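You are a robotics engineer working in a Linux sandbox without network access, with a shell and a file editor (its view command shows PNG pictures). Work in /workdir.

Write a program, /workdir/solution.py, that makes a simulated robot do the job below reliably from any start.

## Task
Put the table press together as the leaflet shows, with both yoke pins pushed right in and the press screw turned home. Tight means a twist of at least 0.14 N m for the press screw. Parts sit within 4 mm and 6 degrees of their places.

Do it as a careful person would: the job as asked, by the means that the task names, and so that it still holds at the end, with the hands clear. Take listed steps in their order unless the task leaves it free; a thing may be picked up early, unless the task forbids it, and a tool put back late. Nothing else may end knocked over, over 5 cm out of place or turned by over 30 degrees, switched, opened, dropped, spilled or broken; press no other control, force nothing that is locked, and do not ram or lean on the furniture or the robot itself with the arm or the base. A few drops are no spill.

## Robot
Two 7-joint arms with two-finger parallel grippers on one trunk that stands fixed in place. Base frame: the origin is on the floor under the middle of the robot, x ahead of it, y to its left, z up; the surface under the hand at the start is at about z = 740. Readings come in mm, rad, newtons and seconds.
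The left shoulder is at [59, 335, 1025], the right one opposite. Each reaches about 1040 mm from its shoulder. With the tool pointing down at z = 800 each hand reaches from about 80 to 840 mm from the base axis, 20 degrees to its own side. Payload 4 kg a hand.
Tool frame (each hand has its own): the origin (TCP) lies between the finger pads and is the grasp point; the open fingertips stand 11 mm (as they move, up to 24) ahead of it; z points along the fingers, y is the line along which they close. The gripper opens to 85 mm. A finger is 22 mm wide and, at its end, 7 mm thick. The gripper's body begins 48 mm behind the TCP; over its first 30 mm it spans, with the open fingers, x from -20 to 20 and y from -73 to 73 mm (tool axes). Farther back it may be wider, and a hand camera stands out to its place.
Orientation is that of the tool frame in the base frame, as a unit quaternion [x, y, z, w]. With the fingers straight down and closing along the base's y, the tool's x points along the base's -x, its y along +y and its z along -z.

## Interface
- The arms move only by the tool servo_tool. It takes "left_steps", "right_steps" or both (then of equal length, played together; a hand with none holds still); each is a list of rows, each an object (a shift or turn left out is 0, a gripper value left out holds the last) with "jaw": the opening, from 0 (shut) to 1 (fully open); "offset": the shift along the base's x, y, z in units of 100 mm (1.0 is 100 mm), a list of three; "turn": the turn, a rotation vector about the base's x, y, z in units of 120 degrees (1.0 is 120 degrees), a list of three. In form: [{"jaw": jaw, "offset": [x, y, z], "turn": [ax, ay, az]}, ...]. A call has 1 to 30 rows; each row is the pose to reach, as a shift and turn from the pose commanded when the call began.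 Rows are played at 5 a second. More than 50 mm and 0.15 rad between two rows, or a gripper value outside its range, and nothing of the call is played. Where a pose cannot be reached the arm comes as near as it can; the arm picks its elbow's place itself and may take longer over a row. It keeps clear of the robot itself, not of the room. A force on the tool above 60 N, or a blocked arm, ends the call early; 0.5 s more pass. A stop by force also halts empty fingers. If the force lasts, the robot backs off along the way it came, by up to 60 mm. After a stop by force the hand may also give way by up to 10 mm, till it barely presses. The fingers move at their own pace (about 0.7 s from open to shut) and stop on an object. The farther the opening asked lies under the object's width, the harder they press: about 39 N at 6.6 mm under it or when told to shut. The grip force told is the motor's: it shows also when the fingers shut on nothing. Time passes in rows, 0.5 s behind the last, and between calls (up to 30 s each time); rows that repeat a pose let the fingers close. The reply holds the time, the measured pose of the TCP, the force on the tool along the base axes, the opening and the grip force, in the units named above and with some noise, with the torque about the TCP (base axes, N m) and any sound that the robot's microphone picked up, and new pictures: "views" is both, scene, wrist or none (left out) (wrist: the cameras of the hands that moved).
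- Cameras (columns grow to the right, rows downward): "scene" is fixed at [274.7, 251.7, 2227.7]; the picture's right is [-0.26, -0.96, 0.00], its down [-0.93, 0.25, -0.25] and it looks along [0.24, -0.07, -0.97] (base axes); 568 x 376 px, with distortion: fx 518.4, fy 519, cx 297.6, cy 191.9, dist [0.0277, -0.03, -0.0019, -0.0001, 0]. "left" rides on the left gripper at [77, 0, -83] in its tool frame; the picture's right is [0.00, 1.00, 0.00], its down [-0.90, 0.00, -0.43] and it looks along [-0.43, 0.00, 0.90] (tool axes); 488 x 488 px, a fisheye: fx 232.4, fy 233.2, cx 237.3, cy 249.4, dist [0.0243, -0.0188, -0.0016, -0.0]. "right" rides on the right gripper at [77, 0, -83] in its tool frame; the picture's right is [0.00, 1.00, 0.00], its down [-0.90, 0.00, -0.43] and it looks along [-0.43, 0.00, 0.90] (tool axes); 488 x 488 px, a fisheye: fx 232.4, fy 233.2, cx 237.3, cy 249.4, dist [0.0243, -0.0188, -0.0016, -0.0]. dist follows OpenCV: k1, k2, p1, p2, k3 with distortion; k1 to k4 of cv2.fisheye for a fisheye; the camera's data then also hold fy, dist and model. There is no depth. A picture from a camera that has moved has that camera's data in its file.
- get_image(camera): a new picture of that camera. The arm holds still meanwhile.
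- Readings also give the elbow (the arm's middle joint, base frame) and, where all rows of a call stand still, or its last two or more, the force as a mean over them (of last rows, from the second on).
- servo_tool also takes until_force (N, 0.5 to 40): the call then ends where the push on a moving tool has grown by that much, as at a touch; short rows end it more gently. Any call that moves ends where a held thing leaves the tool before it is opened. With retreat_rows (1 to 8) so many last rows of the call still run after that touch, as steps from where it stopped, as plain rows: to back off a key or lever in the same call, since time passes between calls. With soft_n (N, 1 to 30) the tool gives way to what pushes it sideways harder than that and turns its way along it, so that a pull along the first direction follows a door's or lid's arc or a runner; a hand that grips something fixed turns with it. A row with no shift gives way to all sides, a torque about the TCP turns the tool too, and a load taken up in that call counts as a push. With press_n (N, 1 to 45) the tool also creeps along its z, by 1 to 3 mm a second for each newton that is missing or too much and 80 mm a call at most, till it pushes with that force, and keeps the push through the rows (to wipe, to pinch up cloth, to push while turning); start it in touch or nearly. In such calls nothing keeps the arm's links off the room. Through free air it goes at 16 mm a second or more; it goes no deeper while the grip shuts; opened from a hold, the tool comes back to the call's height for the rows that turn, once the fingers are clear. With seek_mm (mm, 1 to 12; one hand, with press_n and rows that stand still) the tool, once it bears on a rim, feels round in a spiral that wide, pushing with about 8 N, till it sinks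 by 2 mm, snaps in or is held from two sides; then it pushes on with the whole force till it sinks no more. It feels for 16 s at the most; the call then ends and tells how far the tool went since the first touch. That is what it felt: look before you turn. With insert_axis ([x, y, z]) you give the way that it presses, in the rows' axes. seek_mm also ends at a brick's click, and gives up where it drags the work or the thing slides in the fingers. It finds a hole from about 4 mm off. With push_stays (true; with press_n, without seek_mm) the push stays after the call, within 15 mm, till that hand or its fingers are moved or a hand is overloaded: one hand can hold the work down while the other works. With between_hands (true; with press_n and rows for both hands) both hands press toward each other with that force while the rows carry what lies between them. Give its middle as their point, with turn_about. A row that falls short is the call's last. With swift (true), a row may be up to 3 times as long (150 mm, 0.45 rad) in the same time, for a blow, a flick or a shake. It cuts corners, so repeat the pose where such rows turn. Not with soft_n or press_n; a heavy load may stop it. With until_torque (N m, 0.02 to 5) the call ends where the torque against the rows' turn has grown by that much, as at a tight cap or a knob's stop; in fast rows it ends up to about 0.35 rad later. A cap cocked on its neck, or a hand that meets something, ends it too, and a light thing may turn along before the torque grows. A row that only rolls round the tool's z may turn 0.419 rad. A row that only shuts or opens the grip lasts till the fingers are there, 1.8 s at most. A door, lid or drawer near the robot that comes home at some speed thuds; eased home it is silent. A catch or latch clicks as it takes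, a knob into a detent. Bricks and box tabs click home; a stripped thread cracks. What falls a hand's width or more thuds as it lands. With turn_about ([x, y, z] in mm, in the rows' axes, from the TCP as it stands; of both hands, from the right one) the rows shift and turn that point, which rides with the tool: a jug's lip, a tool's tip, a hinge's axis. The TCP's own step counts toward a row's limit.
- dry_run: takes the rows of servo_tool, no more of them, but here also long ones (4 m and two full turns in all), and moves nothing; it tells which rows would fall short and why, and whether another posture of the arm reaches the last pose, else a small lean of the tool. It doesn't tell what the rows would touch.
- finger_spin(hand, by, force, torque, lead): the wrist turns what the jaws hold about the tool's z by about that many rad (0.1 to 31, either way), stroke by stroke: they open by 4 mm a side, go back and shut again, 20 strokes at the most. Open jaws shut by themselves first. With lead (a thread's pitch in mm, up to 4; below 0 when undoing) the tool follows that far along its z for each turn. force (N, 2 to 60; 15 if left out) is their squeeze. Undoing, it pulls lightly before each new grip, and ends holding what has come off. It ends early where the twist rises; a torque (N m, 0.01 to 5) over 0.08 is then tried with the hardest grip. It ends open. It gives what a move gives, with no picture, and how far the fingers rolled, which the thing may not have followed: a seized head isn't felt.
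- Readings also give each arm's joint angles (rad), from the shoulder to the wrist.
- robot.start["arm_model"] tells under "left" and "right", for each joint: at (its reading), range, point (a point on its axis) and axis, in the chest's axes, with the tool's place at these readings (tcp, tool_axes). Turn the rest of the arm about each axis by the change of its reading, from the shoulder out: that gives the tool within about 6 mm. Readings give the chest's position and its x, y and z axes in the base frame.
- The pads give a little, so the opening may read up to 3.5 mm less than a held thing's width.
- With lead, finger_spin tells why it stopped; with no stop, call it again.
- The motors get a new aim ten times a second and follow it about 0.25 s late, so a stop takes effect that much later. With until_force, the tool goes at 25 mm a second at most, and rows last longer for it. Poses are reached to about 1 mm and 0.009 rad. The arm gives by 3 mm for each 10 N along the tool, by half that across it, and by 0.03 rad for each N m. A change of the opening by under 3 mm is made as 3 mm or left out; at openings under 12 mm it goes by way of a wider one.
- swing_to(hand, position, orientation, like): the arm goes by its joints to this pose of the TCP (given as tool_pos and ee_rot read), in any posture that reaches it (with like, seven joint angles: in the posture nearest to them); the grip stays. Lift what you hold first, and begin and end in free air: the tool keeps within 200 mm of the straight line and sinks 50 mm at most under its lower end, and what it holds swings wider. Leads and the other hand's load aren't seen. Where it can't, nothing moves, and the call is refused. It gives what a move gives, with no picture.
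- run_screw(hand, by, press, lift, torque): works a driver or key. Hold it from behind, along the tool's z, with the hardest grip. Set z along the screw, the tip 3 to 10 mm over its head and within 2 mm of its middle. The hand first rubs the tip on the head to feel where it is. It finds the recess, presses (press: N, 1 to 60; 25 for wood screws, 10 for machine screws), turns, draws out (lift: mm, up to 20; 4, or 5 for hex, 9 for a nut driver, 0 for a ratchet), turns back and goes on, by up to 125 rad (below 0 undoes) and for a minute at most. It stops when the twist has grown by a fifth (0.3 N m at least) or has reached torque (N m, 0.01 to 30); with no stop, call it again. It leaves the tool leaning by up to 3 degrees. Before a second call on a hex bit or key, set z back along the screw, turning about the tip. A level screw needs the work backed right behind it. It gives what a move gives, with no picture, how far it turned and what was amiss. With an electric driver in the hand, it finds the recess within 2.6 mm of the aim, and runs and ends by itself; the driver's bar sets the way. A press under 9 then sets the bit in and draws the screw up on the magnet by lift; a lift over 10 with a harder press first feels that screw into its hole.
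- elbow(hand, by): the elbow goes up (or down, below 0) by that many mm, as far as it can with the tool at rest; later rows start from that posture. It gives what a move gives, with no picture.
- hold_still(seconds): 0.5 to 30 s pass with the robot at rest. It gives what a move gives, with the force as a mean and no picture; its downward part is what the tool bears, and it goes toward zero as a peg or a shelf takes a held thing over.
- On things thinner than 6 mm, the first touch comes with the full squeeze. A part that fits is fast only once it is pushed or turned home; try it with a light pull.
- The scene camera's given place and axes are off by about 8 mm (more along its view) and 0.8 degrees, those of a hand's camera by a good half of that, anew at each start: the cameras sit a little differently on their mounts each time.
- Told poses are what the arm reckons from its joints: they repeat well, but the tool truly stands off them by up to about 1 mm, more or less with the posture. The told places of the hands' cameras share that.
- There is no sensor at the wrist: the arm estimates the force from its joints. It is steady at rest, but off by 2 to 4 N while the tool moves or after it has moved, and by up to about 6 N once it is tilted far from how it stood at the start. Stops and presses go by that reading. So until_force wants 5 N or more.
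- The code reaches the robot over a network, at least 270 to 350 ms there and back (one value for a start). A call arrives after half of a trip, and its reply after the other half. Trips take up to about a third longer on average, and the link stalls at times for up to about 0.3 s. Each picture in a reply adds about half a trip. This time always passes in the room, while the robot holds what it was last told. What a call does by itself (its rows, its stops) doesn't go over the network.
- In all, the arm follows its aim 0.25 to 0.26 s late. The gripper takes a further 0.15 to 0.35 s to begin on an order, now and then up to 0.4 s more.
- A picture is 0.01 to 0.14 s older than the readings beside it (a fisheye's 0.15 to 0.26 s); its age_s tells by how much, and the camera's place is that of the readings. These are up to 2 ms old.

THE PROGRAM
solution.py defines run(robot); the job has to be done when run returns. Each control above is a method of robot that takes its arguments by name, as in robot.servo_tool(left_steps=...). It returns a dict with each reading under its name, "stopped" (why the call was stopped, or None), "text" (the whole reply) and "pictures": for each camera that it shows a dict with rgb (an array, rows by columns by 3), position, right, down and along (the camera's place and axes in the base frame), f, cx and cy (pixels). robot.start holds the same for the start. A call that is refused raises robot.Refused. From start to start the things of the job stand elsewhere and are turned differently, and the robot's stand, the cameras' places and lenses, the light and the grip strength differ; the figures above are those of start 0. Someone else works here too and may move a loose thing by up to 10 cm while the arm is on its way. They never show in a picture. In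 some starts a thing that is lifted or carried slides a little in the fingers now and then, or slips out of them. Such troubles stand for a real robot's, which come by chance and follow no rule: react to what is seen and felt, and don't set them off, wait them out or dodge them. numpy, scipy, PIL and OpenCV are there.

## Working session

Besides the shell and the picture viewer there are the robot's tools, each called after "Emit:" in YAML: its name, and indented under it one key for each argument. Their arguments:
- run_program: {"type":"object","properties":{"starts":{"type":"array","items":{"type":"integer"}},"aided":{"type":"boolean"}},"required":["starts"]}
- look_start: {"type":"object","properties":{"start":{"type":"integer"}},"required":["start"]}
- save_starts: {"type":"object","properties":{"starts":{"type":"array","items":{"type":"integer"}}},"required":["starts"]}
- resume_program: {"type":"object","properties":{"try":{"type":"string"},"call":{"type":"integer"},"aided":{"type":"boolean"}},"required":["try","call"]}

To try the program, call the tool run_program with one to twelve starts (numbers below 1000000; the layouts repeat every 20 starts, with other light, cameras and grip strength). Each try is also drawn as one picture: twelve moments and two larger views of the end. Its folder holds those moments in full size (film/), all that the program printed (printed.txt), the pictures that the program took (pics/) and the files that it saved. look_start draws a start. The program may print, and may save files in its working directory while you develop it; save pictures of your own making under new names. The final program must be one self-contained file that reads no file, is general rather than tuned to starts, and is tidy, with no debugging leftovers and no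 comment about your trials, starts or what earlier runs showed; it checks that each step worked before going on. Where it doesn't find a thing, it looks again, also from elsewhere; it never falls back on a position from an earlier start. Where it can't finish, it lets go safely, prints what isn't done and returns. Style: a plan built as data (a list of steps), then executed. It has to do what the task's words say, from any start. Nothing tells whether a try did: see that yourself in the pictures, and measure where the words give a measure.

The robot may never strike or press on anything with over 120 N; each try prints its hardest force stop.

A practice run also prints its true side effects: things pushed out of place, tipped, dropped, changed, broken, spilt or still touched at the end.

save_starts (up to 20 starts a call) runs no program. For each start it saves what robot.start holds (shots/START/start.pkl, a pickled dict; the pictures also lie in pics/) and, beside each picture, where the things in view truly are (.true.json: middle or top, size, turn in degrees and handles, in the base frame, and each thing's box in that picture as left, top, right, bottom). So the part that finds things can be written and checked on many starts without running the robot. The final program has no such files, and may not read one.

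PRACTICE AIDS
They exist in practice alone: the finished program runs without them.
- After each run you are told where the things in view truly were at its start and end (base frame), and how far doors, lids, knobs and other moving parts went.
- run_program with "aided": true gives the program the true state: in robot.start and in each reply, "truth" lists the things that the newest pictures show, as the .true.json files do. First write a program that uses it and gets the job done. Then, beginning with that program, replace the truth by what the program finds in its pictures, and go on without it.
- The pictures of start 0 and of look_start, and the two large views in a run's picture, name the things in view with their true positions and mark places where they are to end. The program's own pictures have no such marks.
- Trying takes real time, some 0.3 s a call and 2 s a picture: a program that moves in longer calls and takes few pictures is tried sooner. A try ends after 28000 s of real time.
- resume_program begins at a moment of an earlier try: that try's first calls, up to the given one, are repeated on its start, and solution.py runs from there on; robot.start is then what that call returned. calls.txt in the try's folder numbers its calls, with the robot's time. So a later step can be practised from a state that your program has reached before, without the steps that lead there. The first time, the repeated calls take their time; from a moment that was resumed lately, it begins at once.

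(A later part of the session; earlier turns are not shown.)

```bash
cd /workdir && cat src/85_screw.py src/90_plan.py src/50_base.py dev/devtools.py
```

```text
# ---------------------------------------------------------------- turning the screw

NUT_TOP = TABLE + 207.0
SCREW_TOP = NUT_TOP + SCREW_LENGTH - SHAFT_LENGTH       # once it is home
THREAD_LENGTH = 9.0
TIGHT = 0.3                     # N m, twice what is asked for


def look_for_screw(bench):
    """Looks closely at the screw, which is hard to tell from afar."""
    bench.search(SCREW)
    TAG[0] = "around screw"  # DEV
    screw = bench.of_kind(SCREW)[0]
    bench.look_around(screw.middle, [BLOCK, SCREW] if bench.missing(BLOCK) or screw.pose[2, 2] > 0.9 else [SCREW])
    bench.search(SCREW)


def twist(hand):
    hand.call("hold_still", seconds=1.0)
    return hand.moment[2]


def spin(hand, centre, angle, step=ROW_TURN - 0.5, **options):
    """Turns the upright hand about a point, clockwise as seen from above."""
    yaw = yaw_and_lean(hand.pose)[0]
    angles = np.linspace(0, angle, int(np.ceil(abs(angle) / step)) + 1)[1:]
    return hand.play([tool_pose(centre, yaw - a) for a in angles], **options)


def grip_hub(hand, centre):
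    """Shuts the fingers on the hub, with the tommy bar between them."""
    for _ in range(3):
        hand.set_opening(0)
        if abs(hand.opening - 2 * HUB_RADIUS) < 3:
            return
        trace("  grip", hand.opening)  # DEV
        hand.set_opening(FULL_OPENING)
        spin(hand, centre, -70 if hand.side * hand.joints[6] > -0.7 else 70)
    raise Failed("the fingers find no hold on the screw")


def tighten(hand, centre):
    """Turns on slowly till the twist is high, and lets go. Returns the twist that the screw bore."""
    if twist(hand) < 2 * TIGHT:
        if not spin(hand, centre, 50, 2, until_torque=TIGHT + 0.2):
            trace("    tighten free")  # DEV
            return 0.0
        spin(hand, centre, 2, 1)
    borne = twist(hand)
    hand.set_opening(FULL_OPENING)
    free = twist(hand)
    trace(f"    tighten {where(hand.pose)} {borne:.2f} open {free:.2f}")  # DEV
    return borne - free


def turn_till_tight(hand, centre):
    """Turns the screw by its hub, a quarter turn at a time. Returns whether it came tight."""
    for _ in range(45):
        if hand.side * hand.joints[6] > 0.4:
            hand.set_opening(FULL_OPENING)
            spin(hand, centre, -180)
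        if hand.opening > 3 * HUB_RADIUS:
            grip_hub(hand, centre)
        stopped = spin(hand, (*centre[:2], hand.at[2]), 90, press_n=6, until_torque=TIGHT)
        trace(f"  stroke {hand.opening} {where(hand.pose)} now {hand.moment[2]:.2f}", hand.force, hand.joints[6], str(stopped)[:20])  # DEV
        if (stopped or hand.opening > 2 * HUB_RADIUS + 2) and tighten(hand, (*centre[:2], hand.at[2])) > TIGHT:
            return True
    return False


def turn_home(bench):
    """Turns the screw till it is tight, and feels that its hub is down on the nut."""
    screw = bench.fitted[-1]
    hand = bench.use(bench.nearer(screw.middle))
    top = np.array([*hand.base[:2, 3], SCREW_TOP])
    wound_back = heading(hand.outward(top)) + hand.side * 165 + 45
    TAG[0] = "turn"  # DEV
    bench.travel(hand, tool_pose(top + 60 * Z, wound_back + wrap(heading(screw.pose[:3, 0]) - wound_back, 180)), FULL_OPENING)
    try:
        hand.move(shift(z=-56) @ hand.pose, step=12, until_force=10)
        tight = turn_till_tight(hand, top + 4 * Z)
    finally:
        hand.set_opening(FULL_OPENING)
        hand.move(raised(hand.pose, SCREW_TOP + 65), step=15)
    if not tight:
        raise Failed("the screw does not come tight")
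    proud = press(hand, top, -Z)
    if abs(proud) > PROUD:
        raise Failed(f"the screw is felt {proud:.1f} mm off its place")


# ---------------------------------------------------------------- the plan

def upright(height):
    return shift(z=height - FLOOR_TOP)


SLOT_DEPTH, PIN_HOLE = 21.6, TABLE + 46.0
STAVE_TOP = FLOOR_TOP - SLOT_DEPTH + STAVE_LENGTH
HOOP_TOP = STAVE_TOP + 3.3

SLOTS = [Seat(spin @ shift(y=SLOT_RADIUS) @ upright(STAVE_TOP), spins(180), -Z, SLOT_DEPTH, hover=90, pitch=1.4,
              buttons=[apply(spin @ upright(STAVE_TOP), SLOT_RADIUS * Y)]) for spin in spins(30)]
ON_STAVES = [Seat(upright(HOOP_TOP), spins(30), -Z, 16, hover=30, pitch=3.0,
                  buttons=[apply(upright(HOOP_TOP), side * HOOP_MIDDLE * Y) for side in (1, -1)])]
ON_FLOOR = [Seat(HERE, spins(15), -Z, HOOP_TOP - FLOOR_TOP, hover=25, pitch=2.5, buttons=[PLATE_HEIGHT * Z])]
SOCKETS = [Seat(upright(NUT_TOP), spins(180), -Z, SOCKET_TOP + YOKE_HEIGHT - NUT_TOP, hover=25, pitch=1.8, push=12,
                buttons=[apply(upright(NUT_TOP), 30 * Y)])]
PIN_HOLES = [Seat(upright(PIN_HOLE) @ frame((-SOCKET_HALF[0], side * SOCKET_Y, 0), Z, X), spins(10), X, PIN_LENGTH,
                  hover=20, pitch=1.3, push=15,
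                  buttons=[apply(upright(PIN_HOLE - 4), (-SOCKET_HALF[0] - HANDLE_LENGTH, side * SOCKET_Y, 0))])
             for side in (1, -1)]
NUT = [Seat(upright(NUT_TOP - 22), spins(15), -Z, 22, hover=25, pitch=1.3, push=8,
            buttons=[apply(upright(SCREW_TOP + THREAD_LENGTH), (0, 0, 0))])]


@dataclass
class Step:
    name: str
    action: Callable
    arguments: tuple = ()
    tries: int = 7


PLAN = [
    Step("find the base", find_base, tries=2),
    Step("look over the table", survey, tries=2),
    *[Step(f"stand stave {n} in a slot", fit_part, (STAVE, SLOTS)) for n in range(1, 13)],
    Step("put the hoop over the staves", fit_part, (HOOP, ON_STAVES)),
    Step("put the pressing plate inside", fit_part, (PLATE, ON_FLOOR)),
    Step("stand the yoke in its sockets", fit_part, (YOKE, SOCKETS)),
    *[Step(f"push pin {n} right in", fit_part, (PIN, PIN_HOLES)) for n in (1, 2)],
    Step("look closely at the press screw", look_for_screw, tries=3),
    Step("put the press screw into the nut", fit_part, (SCREW, NUT)),
    Step("turn the press screw home", turn_home, tries=3),
]


def free_hands(bench):
    """Sets down what a hand still holds, or notes where it was lost."""
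    for hand in bench.hands:
        try:
            if hand.load and hand.opening > hand.load.width - 5:
                put_down(bench, hand, hand.load.origin)
        except (Failed, bench.robot.Refused) as trouble:
            print(f"freeing the {hand.name} hand: {trouble}")
        if hand.load:
            load, hand.load = hand.load, None
            trace("SLIP", load.kind.name, where(hand.pose), "from", load.origin.middle)  # DEV
            bench.leads += [apply(hand.pose @ load.held, load.kind.middle), bench.base[:3, 3]]
            hand.set_opening(load.hold.opening)


def carry_out(bench, step):
    for _ in range(step.tries):
        try:
            trace("STEP", step.name, round(bench.busy.reply["t"]), "call", CALLS[0]); checkpoint(bench, step)  # DEV
            step.action(bench, *step.arguments)
            return True
        except (Failed, bench.robot.Refused) as trouble:
            print(f"{step.name}: {trouble}")
            trace("TROUBLE", step.name, trouble)  # DEV
            free_hands(bench)
    return False


def run(robot):
    bench = Bench(robot)
    done = sum(1 for _ in itertools.takewhile(lambda step: carry_out(bench, step), PLAN))
    for hand in bench.hands:
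        try:
            bench.park(hand)
        except (Failed, robot.Refused) as trouble:
            print(f"parking the {hand.name} hand: {trouble}")
    print("not done: " + "; ".join(step.name for step in PLAN[done:]) if PLAN[done:] else "the press is assembled")


# ---------------------------------------------------------------- the press base

FLOOR_TOP = TABLE + 66.6        # the slotted floor of the press
SOCKET_TOP = TABLE + 61.6
SOCKET_Y = 116.0
SOCKET_HALF = (12.6, 16.6)
SLOT_RADIUS = 64.0
WORK_AREA = ((220.0, 960.0), (-560.0, 800.0))


def floor_outline():
    """Slots, grooves and socket mouths. The base's frame lies on its floor, x away from the spout."""
    slot = [straight_edge((69.9, -13.4, 0), (69.9, 13.4, 0), X, trim=2.5),
            round_edge(57.8, 0, np.linspace(-10, 10, 5)), round_edge(74.3, 0, np.linspace(-10, 10, 3))]
    for s in (1, -1):
        slot += [straight_edge((58, s * 13.4, 0), (69.9, s * 13.4, 0), s * Y, 3.0, 2.5),
                 straight_edge((12, s * 2.05, 0), (54, s * 2.05, 0), s * Y, 10.0, 5.0)]
    mouth = rectangle_edges(6.6, 10.6, SOCKET_TOP - FLOOR_TOP, inward=1.0, spacing=3.0)
    return np.vstack([moved(turn(Z, 30 * k), np.vstack(slot)) for k in range(12)] +
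                     [moved(shift(y=s * SOCKET_Y), mouth) for s in (1, -1)])


FLOOR_OUTLINE = floor_outline()
PAN_RADIUS, PAN_UNDERSIDE, BELOW_FLOOR = 92.0, -38.0, TABLE - FLOOR_TOP
BASE_SOLIDS = [cylinder(HERE, PAN_RADIUS, PAN_UNDERSIDE, -7), cylinder(HERE, 77, PAN_UNDERSIDE, 0),
               cylinder(HERE, 50, BELOW_FLOOR, 0), box(shift(x=-100), 16, 12, PAN_UNDERSIDE - 6, -9),
               box(HERE, 50, 140, BELOW_FLOOR, BELOW_FLOOR + 9),
               *[box(shift(y=side * SOCKET_Y), *SOCKET_HALF, BELOW_FLOOR, SOCKET_TOP - FLOOR_TOP) for side in (1, -1)]]


def spot_base(views):
    """The rough middle of the round red floor."""
    grid = level_grid(*WORK_AREA, FLOOR_TOP, 3.0)
    along, across = stencil_axes(130, 3.0, 0)
    radius = np.hypot(along, across)
    disc = [(0, contrast_stencil(radius < 78, (radius > 105) & (radius < 130) & (np.abs(across) < 90)))]
    charts = [view.chart(grid) for view in views]
    score, point, _ = max((best_match(redness(rgb) * seen, grid, disc) for rgb, seen in charts), key=lambda m: m[0])
    return point if score > 0.4 else None


def match_floor(view, near):
    """The base's pose in one picture, by the pattern of its slots."""
    grid = grid_around(near, 125, FLOOR_TOP, 1.0)
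    rgb, seen = view.chart(grid)
    stencils = []
    for yaw in range(-14, 16, 2):
        along, across = stencil_axes(75, 1.0, yaw)
        radius, angle = np.hypot(along, across), np.radians(wrap(np.degrees(np.arctan2(across, along)), 30))
        slots = (radius > 58) & (radius * np.cos(angle) < 70) & (radius * np.abs(np.sin(angle)) < 13.4)
        stencils.append((yaw, contrast_stencil((radius > 50) & (radius < 74) & ~slots, slots)))
    _, point, yaw = best_match(np.clip(rgb[..., 0] - rgb[..., 1], 0, None) * seen, grid, stencils)
    return fit_outline([view], lambda eye: FLOOR_OUTLINE, flat(*point, yaw), (9, 9, 9, 2, 2, 3), bright_red,
                       reaches=(5, 3, 2, 1.5))


def calibrate(views, near):
    """Finds the offset of a camera's mount and the base's pose from pictures taken from several sides."""
    fits = [(view, match_floor(view, near)) for view in views]
    fits = [(view, fit) for view, fit in fits if fit.share > 0.6 and fit.count > 150]
    if len(fits) < 5:
        return None
    marks = [(view, find_edges(view, fit.pose, FLOOR_OUTLINE, 1.5, bright_red)) for view, fit in fits]
    guess = flat(*np.mean([fit.pose[:2, 3] for _, fit in fits], 0), FLOOR_TOP, heading(fits[0][1].pose[:3, 0]))

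    def base_of(values):
        return nudged(guess, np.array([values[6], values[7], 0, 0, 0, values[8]]))

    def misses(values):
        return np.concatenate([m.misses(view, inverse(view.camera(values[:6])) @ base_of(values))
                               for view, m in marks] + [0.1 * values[:3], values[3:6]])

    best = least_squares(misses, np.zeros(9), loss="soft_l1", f_scale=0.4)
    if np.median(np.abs(best.fun)) > 0.6:
        return None
    views[0].mount.offset = best.x[:6]
    return base_of(best.x)


def balance_white(views, base):
    """Sets a camera's white balance by the grey table around the base."""
    grid = grid_around(base[:3, 3] + 100 * X, 200, TABLE, 4.0)
    views[0].mount.balance = np.ones(3, np.float32)
    colours = np.vstack([rgb[seen] for rgb, seen in (view.chart(grid) for view in views)])
    colours = colours[(np.ptp(colours, axis=1) < 0.3 * colours.max(1)) & (colours.max(1) < 250) & (colours.min(1) > 40)]
    if len(colours) > 100:
        grey = np.median(colours / colours.mean(1, keepdims=True), 0)
        views[0].mount.balance = (1 / grey).astype(np.float32)


# ---------------------------------------------------------------- DEV
import pickle, time, traceback
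np.set_printoptions(suppress=True, precision=2, linewidth=250)
LOG, TAG, CALLS, POINTS = [], ["start"], [0], []
_trace = open("trace.txt", "w") if __name__ != "core" else None
QUIET = [False]
def trace(*a):
    if not QUIET[0]: print(*a, file=_trace, flush=True)
_look = Hand.look
def _logged(self):
    v = _look(self)
    pic = self.reply["pictures"][self.name]
    LOG.append(dict(tag=TAG[0], hand=self.name, pic={k: pic[k] for k in pic if k != "rgb"}, rgb=np.asarray(pic["rgb"], np.uint8), tool=self.pose, w=self.opening,
                    t=self.reply["t"], truth={}, q=self.joints))
    return v
Hand.look = _logged
def note(what, fit, guess):
    d = inverse(guess) @ fit.pose
    LOG[-1]["truth"][what] = (guess, fit.pose)
    trace(f"  {what} #{len(LOG) - 1} {fit.share:.2f} {fit.count}", d[:3, 3].round(1), np.degrees(rotvec(d[:3, :3])).round(1))
ALL_SEATS = SLOTS + ON_STAVES + ON_FLOOR + SOCKETS + PIN_HOLES + NUT
def state(bench):
    S = lambda ss: [(s.pose, s.half, s.round) for s in ss]
    P = lambda ps: [(p.kind.name, p.pose, S(p.fixture)) for p in ps]
    return dict(hands={h.name: dict(offset=h.mount.offset, balance=h.mount.balance, base=h.base) for h in bench.hands}, base=bench.base,
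                loose=P(bench.loose), fitted=P(bench.fitted), fixtures=S(bench.fixtures), filled=[ALL_SEATS.index(s) for s in bench.filled], busy=bench.busy.name, leads=bench.leads[:])
def restore(bench, s):
    S = lambda ss: [Solid(*x) for x in ss]
    K = {k.name: k for k in COUNTS}
    P = lambda ps: [Part(K[n], p, S(f)) for n, p, f in ps]
    for h in bench.hands:
        d = s["hands"][h.name]; h.mount.offset, h.mount.balance, h.base = d["offset"], d["balance"], d["base"]
    bench.base = s["base"]; bench.press = [solid.moved(bench.base) for solid in BASE_SOLIDS + LEAFLET]
    bench.loose, bench.fitted, bench.fixtures = P(s["loose"]), P(s["fitted"]), S(s["fixtures"])
    bench.filled = {ALL_SEATS[i] for i in s["filled"]}; bench.busy = getattr(bench, s["busy"]); bench.yoke_seen = True; bench.leads = list(s.get("leads", []))
BENCH = []
def checkpoint(bench, step):
    BENCH[:] = [bench]
    POINTS.append(dict(step=step.name, call=CALLS[0], state=state(bench)))
def where(p):
    y, l = yaw_and_lean(p)
    return f"{p[:3,3].round()} yaw {y:.0f} lean {l.round()}"
class Counting:
    def __init__(self, robot): self._r = robot; self.start = robot.start; self.Refused = robot.Refused
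    def __getattr__(self, name):
        f = getattr(self._r, name)
        def call(**k):
            CALLS[0] += 1
            r = f(**k)
            if r["stopped"] and "asked" not in r["stopped"]: trace("   STOP", name, r["stopped"][:200])
            for line in r["text"].split("\n"):
                if "sound" in line or "hear" in line or "microphone" in line: trace("   SOUND", line[:200])
            return r
        return call
_run = run
RESUME, SKIP, EXTRA = None, (), None
def run(robot):
    global PLAN
    t0 = time.time()
    PLAN = [s for s in PLAN if not any(w in s.name for w in SKIP)]
    if RESUME:
        CALLS[0] = RESUME["call"]
        PLAN = [Step("restore", lambda b: restore(b, RESUME["state"]))] + PLAN[[s.name for s in PLAN].index(RESUME["step"]):]
    if EXTRA: PLAN.append(Step("extra", EXTRA, tries=1))
    try:
        _run(Counting(robot))
    except Exception:
        traceback.print_exc(); trace("CRASH", traceback.format_exc()[-600:])
    trace("END real", round(time.time() - t0), "cpu", round(time.process_time()))
    pickle.dump(dict(log=LOG, hands=state(BENCH[0])["hands"], points=POINTS, end=state(BENCH[0])), open("log.pkl", "wb"))
```

```bash
cd /workdir && cat src/60_parts.py
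```

```text
# ---------------------------------------------------------------- the loose parts

@dataclass(eq=False)
class Hold:
    """A way to grip a part: the tool's pose in the part's frame."""
    tool: np.ndarray
    width: float
    cost: float
    play: float = 7.0           # room on each side between the open fingers and the part

    @property
    def opening(self):
        return self.width + 2 * self.play


def holds(site, width, tilts, reaches, cost=0.0, play=7.0):
    """Holds at a site whose z is the way in and whose y is the closing line; the fingertips reach so far past it."""
    return [Hold(site @ turn(Y, tilt) @ shift(z=reach - fingertip(width)), width,
                 cost + 0.3 * abs(tilt) + 2 * (reaches[0] - reach), play) for tilt in tilts for reach in reaches]


@dataclass(eq=False)
class Kind:
    """All that is known of one kind of part, in its own frame."""
    name: str
    outline: Callable           # its edges as seen from an eye
    tint: Callable              # how much a colour is the part's own
    solids: list
    find: Callable              # the parts that pictures show, as they are laid out, in an area of the table
    alike: list = field(default_factory=lambda: [HERE])     # the turns that leave it as it was
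    holds: list = field(default_factory=list)               # those that are fit for putting it in
    rough_holds: list = field(default_factory=list)         # those that only serve to set it down elsewhere
    rests: list = field(default_factory=list)               # the turns in which it may lie; it is set down in the first
    cue: Callable = None                                    # what gives it away in a picture
    probes: np.ndarray = None                               # points where the cue shows (+1) or does not (-1)
    swivel: float = 2.0                                     # how far it usually turns between the fingers

    def points(self):
        return np.vstack([solid.points() for solid in self.solids])

    def middle(self):
        return (self.points.min(0) + self.points.max(0)) / 2

    def distance(self, a, b):
        """How far the part in one pose stands out of itself in another."""
        return np.min([solid.distance(apply(inverse(a) @ b, self.points)) for solid in self.solids], axis=0).max()


@dataclass(eq=False)
class Part:
    """A part where it was last seen, with the fixture that holds it there."""
    kind: Kind
    pose: np.ndarray
    fixture: list = field(default_factory=list)

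    def solids(self):
        return [solid.moved(self.pose) for solid in self.kind.solids]

    @property
    def points(self):
        return apply(self.pose, self.kind.points)

    @property
    def middle(self):
        return apply(self.pose, self.kind.middle)


def refit(views, kind, guess, spread, hidden_by=(), axes=HERE, **options):
    """Fits a part's pose with the spread given in other axes, which ride with the part."""
    to_part = inverse(guess) @ axes
    screens = [solid.moved(inverse(guess)) for solid in hidden_by]

    def model(eye):
        eye = apply(to_part, eye)
        return moved(inverse(to_part), unhidden(eye, kind.outline(eye), screens))

    fit = fit_outline(views, model, axes, spread, kind.tint, **options)
    return replace(fit, pose=fit.pose @ inverse(to_part))


def lattice(xs, ys, zs, weight=1.0):
    return np.array(list(itertools.product(xs, ys, zs, [weight])), float)


def ring(radius, z, count, weight=1.0):
    return np.array([(*turn(Z, angle)[:2, 0] * radius, z, weight) for angle in np.arange(count) * 360 / count])


def spins(step):
    return [turn(Z, angle) for angle in range(0, 360, step)]


def on_table(p):
    """The upright pose on the table under this one."""
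    return flat(p[0, 3], p[1, 3], TABLE, heading(p[:3, 0]))


# ---- staves: the frame lies on the top, x along the width

STAVE_WIDTH, STAVE_THICK, STAVE_LENGTH = 26.0, 11.0, 100.0
RACK_PITCH, RACK_HEIGHT, RACK_STAVE_TOP = 42.0, 24.0, TABLE + 106.0
RACK_PLACES = [shift(y=RACK_PITCH * (k - 2.5)) for k in range(6)]


def stave_outline(eye):
    corner = np.array([STAVE_WIDTH / 2, STAVE_THICK / 2, 0])
    return box_outline(eye, -corner - STAVE_LENGTH * Z, corner, (3, 1, 6), rounding=2.0)


def find_staves(views, area):
    """The staves that stand in racks, as long as there are three or more in each."""
    grid = level_grid(*area, RACK_STAVE_TOP, 2.5)
    oak = evidence(views, oakness, grid, (-4, -25, -50))

    def layers():
        for yaw in range(0, 180, 3):
            across, along = np.abs(stencil_axes(135, 2.5, yaw))
            stave = (np.abs(wrap(along - RACK_PITCH / 2, RACK_PITCH)) < 5.5) & (across < 13) & (along < 120)
            yield yaw, filtered(oak, contrast_stencil(stave, (along < 130) & (across < 26) & ~stave))

    def in_rack(top):
        return box(on_table(top), 25, 26, 0, RACK_HEIGHT)

    def outline_above_rack(eye, places):
        edges = np.vstack([moved(place, stave_outline(eye - place[:3, 3])) for place in places])
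        return edges[edges[:, 2] > -72]

    def stands_at(top):
        return evidence(views, oakness, apply(top, level_grid((-9, 10), (-3, 4), 0, 3.0)), (-4, -25, -50)).mean() > 0.5

    found = []
    for _, point, yaw in peaks(layers(), grid, 3, 150):
        places = [place for place in RACK_PLACES if stands_at(flat(*point, yaw) @ place)]
        if len(places) >= 3:
            rack = fit_outline(views, lambda eye: outline_above_rack(eye, places), flat(*point, yaw), (4, 4, 0, 0, 0, 3), oakness)
            tops = [rack.pose @ place for place in places]
            fits = [fit_outline(views, lambda eye: outline_above_rack(eye, [HERE]), top, (2, 2, 0, 0, 0, 1), oakness)
                    for top in tops]
            trace("     rack", round(rack.share, 2), *[f"{f.share:.2f}" for f in fits], rack.pose[:2, 3].round())  # DEV
            if rack.share > 0.25:
                found += [(rack.count, Part(STAVE, fit.pose, [in_rack(fit.pose)])) for fit in fits if fit.share > 0.2]
    return [part for _, part in sorted(found, key=lambda pair: -pair[0])]


def stave_side_holds():
    """By the faces or by the narrow sides, at a slant, for a stave that has fallen over."""
    tilts = [sign * tilt for tilt in (35, 45, 55, 65, 80, 95, 110) for sign in (1, -1)]
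    return [hold for (spin, width), depth, play in
            itertools.product(((HERE, STAVE_THICK), (turn(Z, 90), STAVE_WIDTH)), (15, 32, 50), (8, 4.5))
            for hold in holds(shift(z=-depth) @ spin @ FINGERS_DOWN, width, tilts, (11, 6, 3, 1, -1, -3, -5),
                              0.3 * depth + 5 * (8 - play), play)]


STAVE_FLIPS = [spin @ shift(z=-STAVE_LENGTH / 2) @ flip @ shift(z=STAVE_LENGTH / 2)
               for flip in (HERE, turn(X, 180)) for spin in spins(180)]
STAVE = Kind("stave", stave_outline, oakness, [box(HERE, STAVE_WIDTH / 2, STAVE_THICK / 2, -STAVE_LENGTH, 0)],
             find_staves, STAVE_FLIPS,
             holds(shift(z=-12) @ FINGERS_DOWN, STAVE_THICK, range(-20, 31, 10), (14,)) +
             holds(shift(z=-12) @ turn(Z, 90) @ FINGERS_DOWN, STAVE_WIDTH, range(-20, 31, 10), (14,), 200),
             stave_side_holds(), [HERE, turn(X, 90), turn(Y, 90)], oakness, lattice((-9, 9), (-3, 3), range(-95, 0, 15)))


# ---- the hoop: the frame lies on its top

HOOP_INNER, HOOP_OUTER, HOOP_HEIGHT = 59.0, 78.0, 19.0
HOOP_MIDDLE = (HOOP_INNER + HOOP_OUTER) / 2


def hoop_outline(eye):
    return np.vstack([round_edge(HOOP_INNER, 0, np.arange(0, 360, 4), inward=1.0),
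                      cylinder_outline(eye, HOOP_OUTER, -HOOP_HEIGHT, 0, spacing=6.0)])


def find_hoop(views, area):
    """The hoop, by the step from its shaded inside to its rim all round."""
    grid = level_grid(*area, TABLE + HOOP_HEIGHT, 2.5)
    light, grey = evidence(views, lightness, grid), evidence(views, greyness, grid)
    along, across = stencil_axes(80, 2.5, 0)
    radius, sector = np.hypot(along, across), np.degrees(np.arctan2(across, along)) // 45 % 8
    rim, shade = (radius > 61) & (radius < 72), (radius > 49) & (radius < 57)
    steps = np.sort([filtered(light, contrast_stencil(rim & (sector == k), shade & (sector == k))) for k in range(8)], 0)
    score, point, _ = peaks([(0, steps[1:4].mean(0) * filtered(grey, rim / rim.sum()) ** 2)], grid)[0]
    fit = fit_outline(views, hoop_outline, pose(point), (4, 4, 0, 0, 0, 0))
    return [Part(HOOP, fit.pose)] if score > 0.1 and fit.share > 0.5 else []


HOOP = Kind("hoop", hoop_outline, None,
            [box(spin @ shift(y=HOOP_MIDDLE), 17, 9.5, -HOOP_HEIGHT, 0) for spin in spins(30)], find_hoop, spins(30),
            holds(shift(0, HOOP_MIDDLE, -8) @ FINGERS_DOWN, HOOP_OUTER - HOOP_INNER, (0, -10, 10, -20, 20), (1, -1), play=8.5) +
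            holds(shift(0, -HOOP_MIDDLE, -8) @ FINGERS_DOWN, HOOP_OUTER - HOOP_INNER, (0, -10, 10, -20, 20), (1, -1), play=8.5),
            rests=[HERE], cue=edginess,
            probes=np.vstack([ring(HOOP_INNER, 0, 18), ring(HOOP_OUTER, 0, 18), ring(HOOP_MIDDLE, 0, 18, -1.5)]))


# ---- the pressing plate: the frame lies on its underside

PLATE_RADIUS, PLATE_THICK, POST_RADIUS, PLATE_HEIGHT = 55.0, 11.0, 11.5, 93.0
PLATE_SOLIDS = [cylinder(HERE, PLATE_RADIUS, 0, PLATE_THICK), cylinder(HERE, POST_RADIUS, 0, PLATE_HEIGHT)]


def plate_outline(eye):
    disc, post = PLATE_SOLIDS
    rim = cylinder_outline(eye, PLATE_RADIUS, 0, PLATE_THICK, spacing=5.0)
    cap = round_edge(POST_RADIUS - 0.5, PLATE_HEIGHT, np.arange(0, 360, 10))
    sides = cylinder_outline(eye, POST_RADIUS, 45, PLATE_HEIGHT, (False, False), 5.0)
    return np.vstack([unhidden(eye, rim, [post]), unhidden(eye, np.vstack([cap, sides]), [disc])])


def find_plate(views, area):
    grid = level_grid(*area, TABLE + PLATE_THICK, 2.5)
    radius = np.hypot(*stencil_axes(75, 2.5, 0))
    disc = contrast_stencil((radius > 25) & (radius < 53), (radius > 60) & (radius < 75))
    score, point, _ = best_match(evidence(views, oakness, grid), grid, [(0, disc)])
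    fit = fit_outline(views, plate_outline, pose(point - PLATE_THICK * Z), (4, 4, 0, 0, 0, 0))
    return [Part(PLATE, fit.pose)] if score > 0.2 and fit.share > 0.4 else []


PLATE_POST = shift(z=PLATE_HEIGHT - 12) @ FINGERS_DOWN
PLATE = Kind("pressing plate", plate_outline, None, PLATE_SOLIDS, find_plate, spins(15),
             holds(PLATE_POST, 2 * POST_RADIUS, range(-20, 41, 10), (14,), play=9),
             holds(PLATE_POST @ shift(z=12), 2 * POST_RADIUS, range(40, 71, 6), (14, 10, 6, 3), play=9),
             rests=[HERE, turn(X, 118)], cue=oakness,
             probes=np.vstack([ring(52, 5, 16), ring(60, 5, 16, -1), lattice((-6, 6), (-6, 6), (55, 78)),
                               lattice((0,), (0,), (93,), -2)]))


# ---- the yoke: the frame lies on its nut, y along the bar

BAR_HALF, BAR_SIDE, NUT_RADIUS, NUT_BORE = 126.0, 22.0, 17.0, 6.8
LEG_HALF, YOKE_HEIGHT, YOKE_STAND_TOP = (6.0, 10.0), 177.0, TABLE + 182.5


def yoke_outline(eye):
    half = BAR_SIDE / 2
    bar = box_outline(eye, (-half, -BAR_HALF, -BAR_SIDE), (half, BAR_HALF, 0), (1.5, 6, 3))
    rim = round_edge(NUT_RADIUS, 0, np.arange(0, 360, 6), inward=1.0)
    edges = [bar[np.abs(bar[:, 1]) > NUT_RADIUS + 4], rim[np.abs(rim[:, 0]) < half - 2]]
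    for side in (1, -1):
        middle = side * SOCKET_Y * Y
        leg = box_outline(eye, middle - (*LEG_HALF, YOKE_HEIGHT), middle + (*LEG_HALF, -BAR_SIDE), (1, 1.5, 6))
        leg = leg[(leg[:, 2] > 35 - YOKE_HEIGHT) & (leg[:, 2] < -BAR_SIDE - 1)]
        edges.append(unhidden(eye, leg, [box(HERE, half + 1, BAR_HALF + 1, -BAR_SIDE, 1)]))
    return np.vstack(edges)


def find_yoke(views, area):
    grid = level_grid(*area, YOKE_STAND_TOP, 2.5)
    stencils = []
    for yaw in range(0, 180, 2):
        across, along = np.abs(stencil_axes(150, 2.5, yaw))
        bar = (across < 11) & (along > NUT_RADIUS) & (along < BAR_HALF)
        stencils.append((yaw, contrast_stencil(bar, (across < 24) & (along < BAR_HALF + 20) & ~bar)))
    score, point, yaw = best_match(evidence(views, greenness, grid, (-2, -18)), grid, stencils)
    fit = fit_outline(views, yoke_outline, flat(*point, yaw), (4, 4, 1, 0.3, 1, 2), greenness)
    return [Part(YOKE, fit.pose, [box(on_table(fit.pose), 30, 142, 0, 30)])] if score > 0.15 and fit.share > 0.4 else []


YOKE = Kind("yoke", yoke_outline, greenness,
            [box(HERE, BAR_SIDE / 2, BAR_HALF, -BAR_SIDE, 0)] +
            [box(shift(y=side * SOCKET_Y), *LEG_HALF, -YOKE_HEIGHT, 0) for side in (1, -1)], find_yoke, spins(180),
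            holds(shift(z=-11) @ turn(Z, 90) @ FINGERS_DOWN, BAR_SIDE, range(-10, 46, 5), (13,), play=13),
            rests=[turn(Y, 90), turn(Y, -90)], cue=greenness,
            probes=np.vstack([lattice((-6, 6), (-115, -75, -35, 35, 75, 115), (-17, -5)),
                              lattice((0,), (-121, -111, 111, 121), range(-170, -30, 27))]))


# ---- the pins: the frame lies where handle and shaft meet, z toward the tip

HANDLE_RADIUS, HANDLE_LENGTH, PIN_RADIUS, PIN_LENGTH = 8.0, 40.0, 4.0, 32.0
TRAY_HEIGHT, PIN_IN_TRAY = 12.0, TABLE + 18.0
PIN_HANDLE = cylinder(HERE, HANDLE_RADIUS, -HANDLE_LENGTH, 0)


def pin_outline(eye):
    handle = cylinder_outline(eye, HANDLE_RADIUS, -HANDLE_LENGTH, 0, spacing=2.0)
    shaft = cylinder_outline(eye, PIN_RADIUS, 0, PIN_LENGTH, (False, True), spacing=2.0)
    shaft = shaft.repeat(np.where(shaft[:, 2] > PIN_LENGTH - 0.1, 3, 1), axis=0)        # the tip matters most
    return np.vstack([handle[(handle[:, 2] < -0.1) | (eye[2] < 0)], unhidden(eye, shaft, [PIN_HANDLE])])


def find_pins(views, area):
    """The pins in their tray, by their black handles and the shafts that stand out from what is beside them."""
    grid = level_grid(*area, PIN_IN_TRAY + 2, 2.0)
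    black, light, wood = (evidence(views, tint, grid) for tint in (blackness, lightness, woodiness))

    def layers():
        for yaw in range(0, 360, 6):
            along, across = stencil_axes(52, 2.0, yaw)
            across = np.abs(across)
            handle = (across < 7) & (along > -39) & (along < -1)
            around = (across < 15) & (along > -47) & (along < 8) & ((across > 9) | (along < -41) | (along > 1))
            ahead = (along > 6) & (along < 30)
            shaft = contrast_stencil(ahead & (across < 3), ahead & (across > 7) & (across < 12))
            standing_out = np.abs(filtered(light, shaft)) + np.abs(filtered(wood, shaft))
            yield yaw, filtered(black, contrast_stencil(handle, around)) * (0.4 + 0.6 * ramp(standing_out, 0, 0.6))

    pins = []
    for score, point, yaw in peaks(layers(), grid, 4, 36):
        guess = frame((*point[:2], PIN_IN_TRAY), Z, turn(Z, yaw)[:3, 0])
        fit = fit_outline(views, pin_outline, guess, (0, 3, 3, 5, 0, 0))
        tray = box(flat(*fit.pose[:2, 3], TABLE, heading(fit.pose[:3, 2])) @ shift(x=-4), 45, 22, 0, TRAY_HEIGHT)
        trace("     pin", round(score, 2), round(fit.share, 2), fit.pose[:2, 3].round(), round(heading(fit.pose[:3, 2])))  # DEV
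        if score > 0.25 and fit.share > 0.4:
            pins.append(Part(PIN, fit.pose, [tray]))
    return pins


PIN_GRIP = frame((0, 0, -22), -Z, -X)


def rough_pin_holds():
    """By the handle at a slant, by the shaft, or from end to end."""
    found = holds(shift(z=40) @ PIN_GRIP, 2 * PIN_RADIUS, range(-24, 25, 12), (6, 3), 60, 5)
    for along in (-12, 0, 14):
        found += holds(shift(z=along) @ PIN_GRIP, 2 * HANDLE_RADIUS, range(-48, 49, 12), (6, 3, 0, -2), abs(along), 4.5)
    for aside, side in itertools.product((0, 7, -7), (Y, -Y)):
        found += holds(frame((0, aside, (PIN_LENGTH - HANDLE_LENGTH) / 2), side, -X), PIN_LENGTH + HANDLE_LENGTH, (0,),
                       (6, 3), 80 + abs(aside), 6)
    return found


PIN = Kind("pin", pin_outline, None, [PIN_HANDLE, cylinder(HERE, PIN_RADIUS, 0, PIN_LENGTH)], find_pins, spins(10),
           holds(PIN_GRIP, 2 * HANDLE_RADIUS, range(-25, 11, 5), (6, 5, 4, 3, 2), play=6), rough_pin_holds(),
           rests=[turn(Y, -90), turn(Y, 90), HERE], cue=blackness,
           probes=np.vstack([lattice((-4, 4), (-4, 4), (-36, -25, -15, -4)), lattice((0,), (0,), (-46, 6, 12), -1),
                             ring(13, -20, 6, -0.7)]))


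# ---- the press screw: the frame lies on its tip, z toward its head and x along its tommy bar

SHAFT_RADIUS, SHAFT_LENGTH, HUB_RADIUS, SCREW_LENGTH = 5.8, 45.5, 13.0, 79.5
TOMMY_RADIUS, TOMMY_HALF, TOMMY_HEIGHT = 5.5, 35.0, 69.0
TOMMY = shift(z=TOMMY_HEIGHT) @ turn(Y, 90)
SCREW_SOLIDS = [cylinder(HERE, SHAFT_RADIUS, 0, SHAFT_LENGTH), cylinder(HERE, HUB_RADIUS, SHAFT_LENGTH, SCREW_LENGTH),
                cylinder(TOMMY, TOMMY_RADIUS, -TOMMY_HALF, TOMMY_HALF)]
BLOCK_HALF, BLOCK_HEIGHT = 35.0, 50.0


def screw_outline(eye):
    _, hub, tommy = SCREW_SOLIDS
    arms = moved(TOMMY, cylinder_outline(apply(inverse(TOMMY), eye), TOMMY_RADIUS, -TOMMY_HALF, TOMMY_HALF, spacing=2.0))
    arms = unhidden(eye, arms, [hub])
    if eye[2] > SCREW_LENGTH + length(eye[:2]):
        return np.vstack([arms, round_edge(HUB_RADIUS - 1.5, SCREW_LENGTH, np.arange(0, 360, 9))])
    shaft = cylinder_outline(eye, SHAFT_RADIUS, 0.8, SHAFT_LENGTH, (True, False), 2.0)
    head = cylinder_outline(eye, HUB_RADIUS, SHAFT_LENGTH, SCREW_LENGTH - 1.2, spacing=2.0)
    return np.vstack([arms, unhidden(eye, shaft, [hub, tommy]), unhidden(eye, head, [tommy])])


def screw_layers(views, grid, yaws, patches):
    """Score maps for a set of patches, each a mask and whether its streaks run along the screw or across it."""
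    edges, grey = evidence(views, grain, grid), evidence(views, greyness, grid)
    for yaw in yaws:
        along, across = stencil_axes(56, 1.5, yaw)
        lengthwise = -(edges * np.exp(-2j * np.radians(yaw))).real
        masks = patches(along, across)
        scores = np.array([filtered(sign * lengthwise, mask / mask.sum()).clip(0) + 0.03 for mask, sign in masks])
        whole = sum(mask for mask, _ in masks)
        yield yaw, scores.prod(0) ** (1 / len(masks)) * ramp(filtered(grey, whole / whole.sum()), 0.15, 0.55)


def find_screw(views, area):
    """The screw, lying or upright, by the streaks of light along its chrome parts."""
    def lying(along, across):
        along = along + SHAFT_LENGTH
        return [((np.abs(across) < 8) & (along > 2) & (along < SHAFT_LENGTH - 3), 1),
                ((np.abs(across) < 15) & (along > SHAFT_LENGTH + 2) & (along < SCREW_LENGTH - 2), 1),
                *[((np.abs(across - side * 25) < 9) & (np.abs(along - TOMMY_HEIGHT) < 8), -1) for side in (1, -1)]]

    def upright(along, across):
        return [*[((np.abs(along - side * 24) < 9) & (np.abs(across) < 7), 1) for side in (1, -1)],
                *[((np.abs(across - side * 11) < 4) & (np.abs(along) < 5), 1) for side in (1, -1)],
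                *[((np.abs(along - side * 35) < 3) & (np.abs(across) < 4), -1) for side in (1, -1)]]

    fits = []
    grid = level_grid(*area, TABLE + HUB_RADIUS, 1.5)
    for score, point, yaw in peaks(screw_layers(views, grid, range(0, 360, 6), lying), grid, 3):
        guess = flat(*point, yaw + 90) @ turn(X, 90) @ shift(z=-SHAFT_LENGTH)
        fits.append((score, fit_outline(views, screw_outline, guess, (3, 0.3, 3, 0.3, 4, 4))))
    grid = level_grid(*area, TABLE + 76, 1.5)
    for score, point, yaw in peaks(screw_layers(views, grid, range(0, 180, 6), upright), grid, 3):
        guess = flat(*point[:2], TABLE + 3, yaw)
        fits.append((score, fit_outline(views, screw_outline, guess, (3, 3, 3, 0, 0, 4))))
    fits.sort(key=lambda found: -found[0] * found[1].share)
    trace("     screw", *[f"{s:.2f}/{f.share:.2f} {f.pose[:3, 3].round()}{'U' if f.pose[2, 2] > .9 else ''}" for s, f in fits[:3]])  # DEV
    return [Part(SCREW, fit.pose) for score, fit in fits if score * fit.share > 0.1]


def screw_holds():
    """By the hub, from above or from the side."""
    found = holds(shift(z=SCREW_LENGTH - 12) @ FINGERS_DOWN, 2 * HUB_RADIUS, range(-40, 41, 10), (14, 8), play=9)
    for camera, roll, height, play in itertools.product((Z, -Z), (0, -20, 20), (49, 46), (9, 5)):
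        found += holds(turn(Z, roll) @ frame(height * Z, camera, -Y), 2 * HUB_RADIUS, range(-30, 31, 10), (9, 6, 3),
                       cost=20 + abs(roll) + 3 * (49 - height) + 5 * (9 - play), play=play)
    return found


def rough_screw_holds():
    """By the shaft from any side, or by an arm of the tommy bar."""
    found = []
    for camera in (1, -1):
        for roll in range(0, 180, 20):
            found += holds(turn(Z, roll) @ frame(30 * Z, camera * Z, -Y), 2 * SHAFT_RADIUS, (-45, -15, 0, 15, 45), (10, 6, 3), 60, 6)
        for arm, pitch in itertools.product((28, -28), range(-90, 91, 45)):
            found += holds(shift(arm, 0, TOMMY_HEIGHT) @ turn(X, pitch) @ frame((0, 0, 0), camera * X, -Z), 2 * TOMMY_RADIUS,
                           (-20, 0, 20), (10, 6), 80)
    return found


SCREW = Kind("press screw", screw_outline, None, SCREW_SOLIDS, find_screw, spins(180), screw_holds(), rough_screw_holds(),
             rests=[turn(X, 90), turn(X, -90), turn(Y, 90), HERE, turn(X, 180)], cue=glint, swivel=0.25,
             probes=np.vstack([lattice((0,), (0,), range(3, 45, 8)), lattice((-7, 7), (-7, 7), (50, 62, 75)),
                               lattice((-32, -25, -18, 18, 25, 32), (0,), (TOMMY_HEIGHT,)),
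                               lattice((-24, 24), (0,), (20, 50), -1)]))


def block_outline(eye):
    return rectangle_edges(BLOCK_HALF, BLOCK_HALF, BLOCK_HEIGHT)


def find_block(views, area):
    """The wooden block that the screw may stand in."""
    grid = level_grid(*area, TABLE + BLOCK_HEIGHT, 2.5)
    wood = evidence(views, lambda rgb: woodiness(rgb) * (1 - oakness(rgb)) * (1 - redness(rgb)), grid, (0, -25))

    def layers():
        for yaw in range(0, 90, 5):
            reach = np.abs(stencil_axes(70, 2.5, yaw)).max(0)
            yield yaw, filtered(wood, contrast_stencil((reach > 15) & (reach < 34), (reach > 37) & (reach < 47)))

    fits = [fit_outline(views, block_outline, flat(*point[:2], TABLE, yaw), (4, 4, 0, 0, 0, 4))
            for _, point, yaw in peaks(layers(), grid, 6, 60)]
    trace("     block", *[f"{f.share:.2f} {f.pose[:2, 3].round()}" for f in fits])  # DEV
    return [Part(BLOCK, fit.pose) for fit in sorted(fits, key=lambda found: -found.share) if fit.share > 0.35]


BLOCK = Kind("block", block_outline, None, [box(HERE, BLOCK_HALF, BLOCK_HALF, 0, BLOCK_HEIGHT)], find_block)
```

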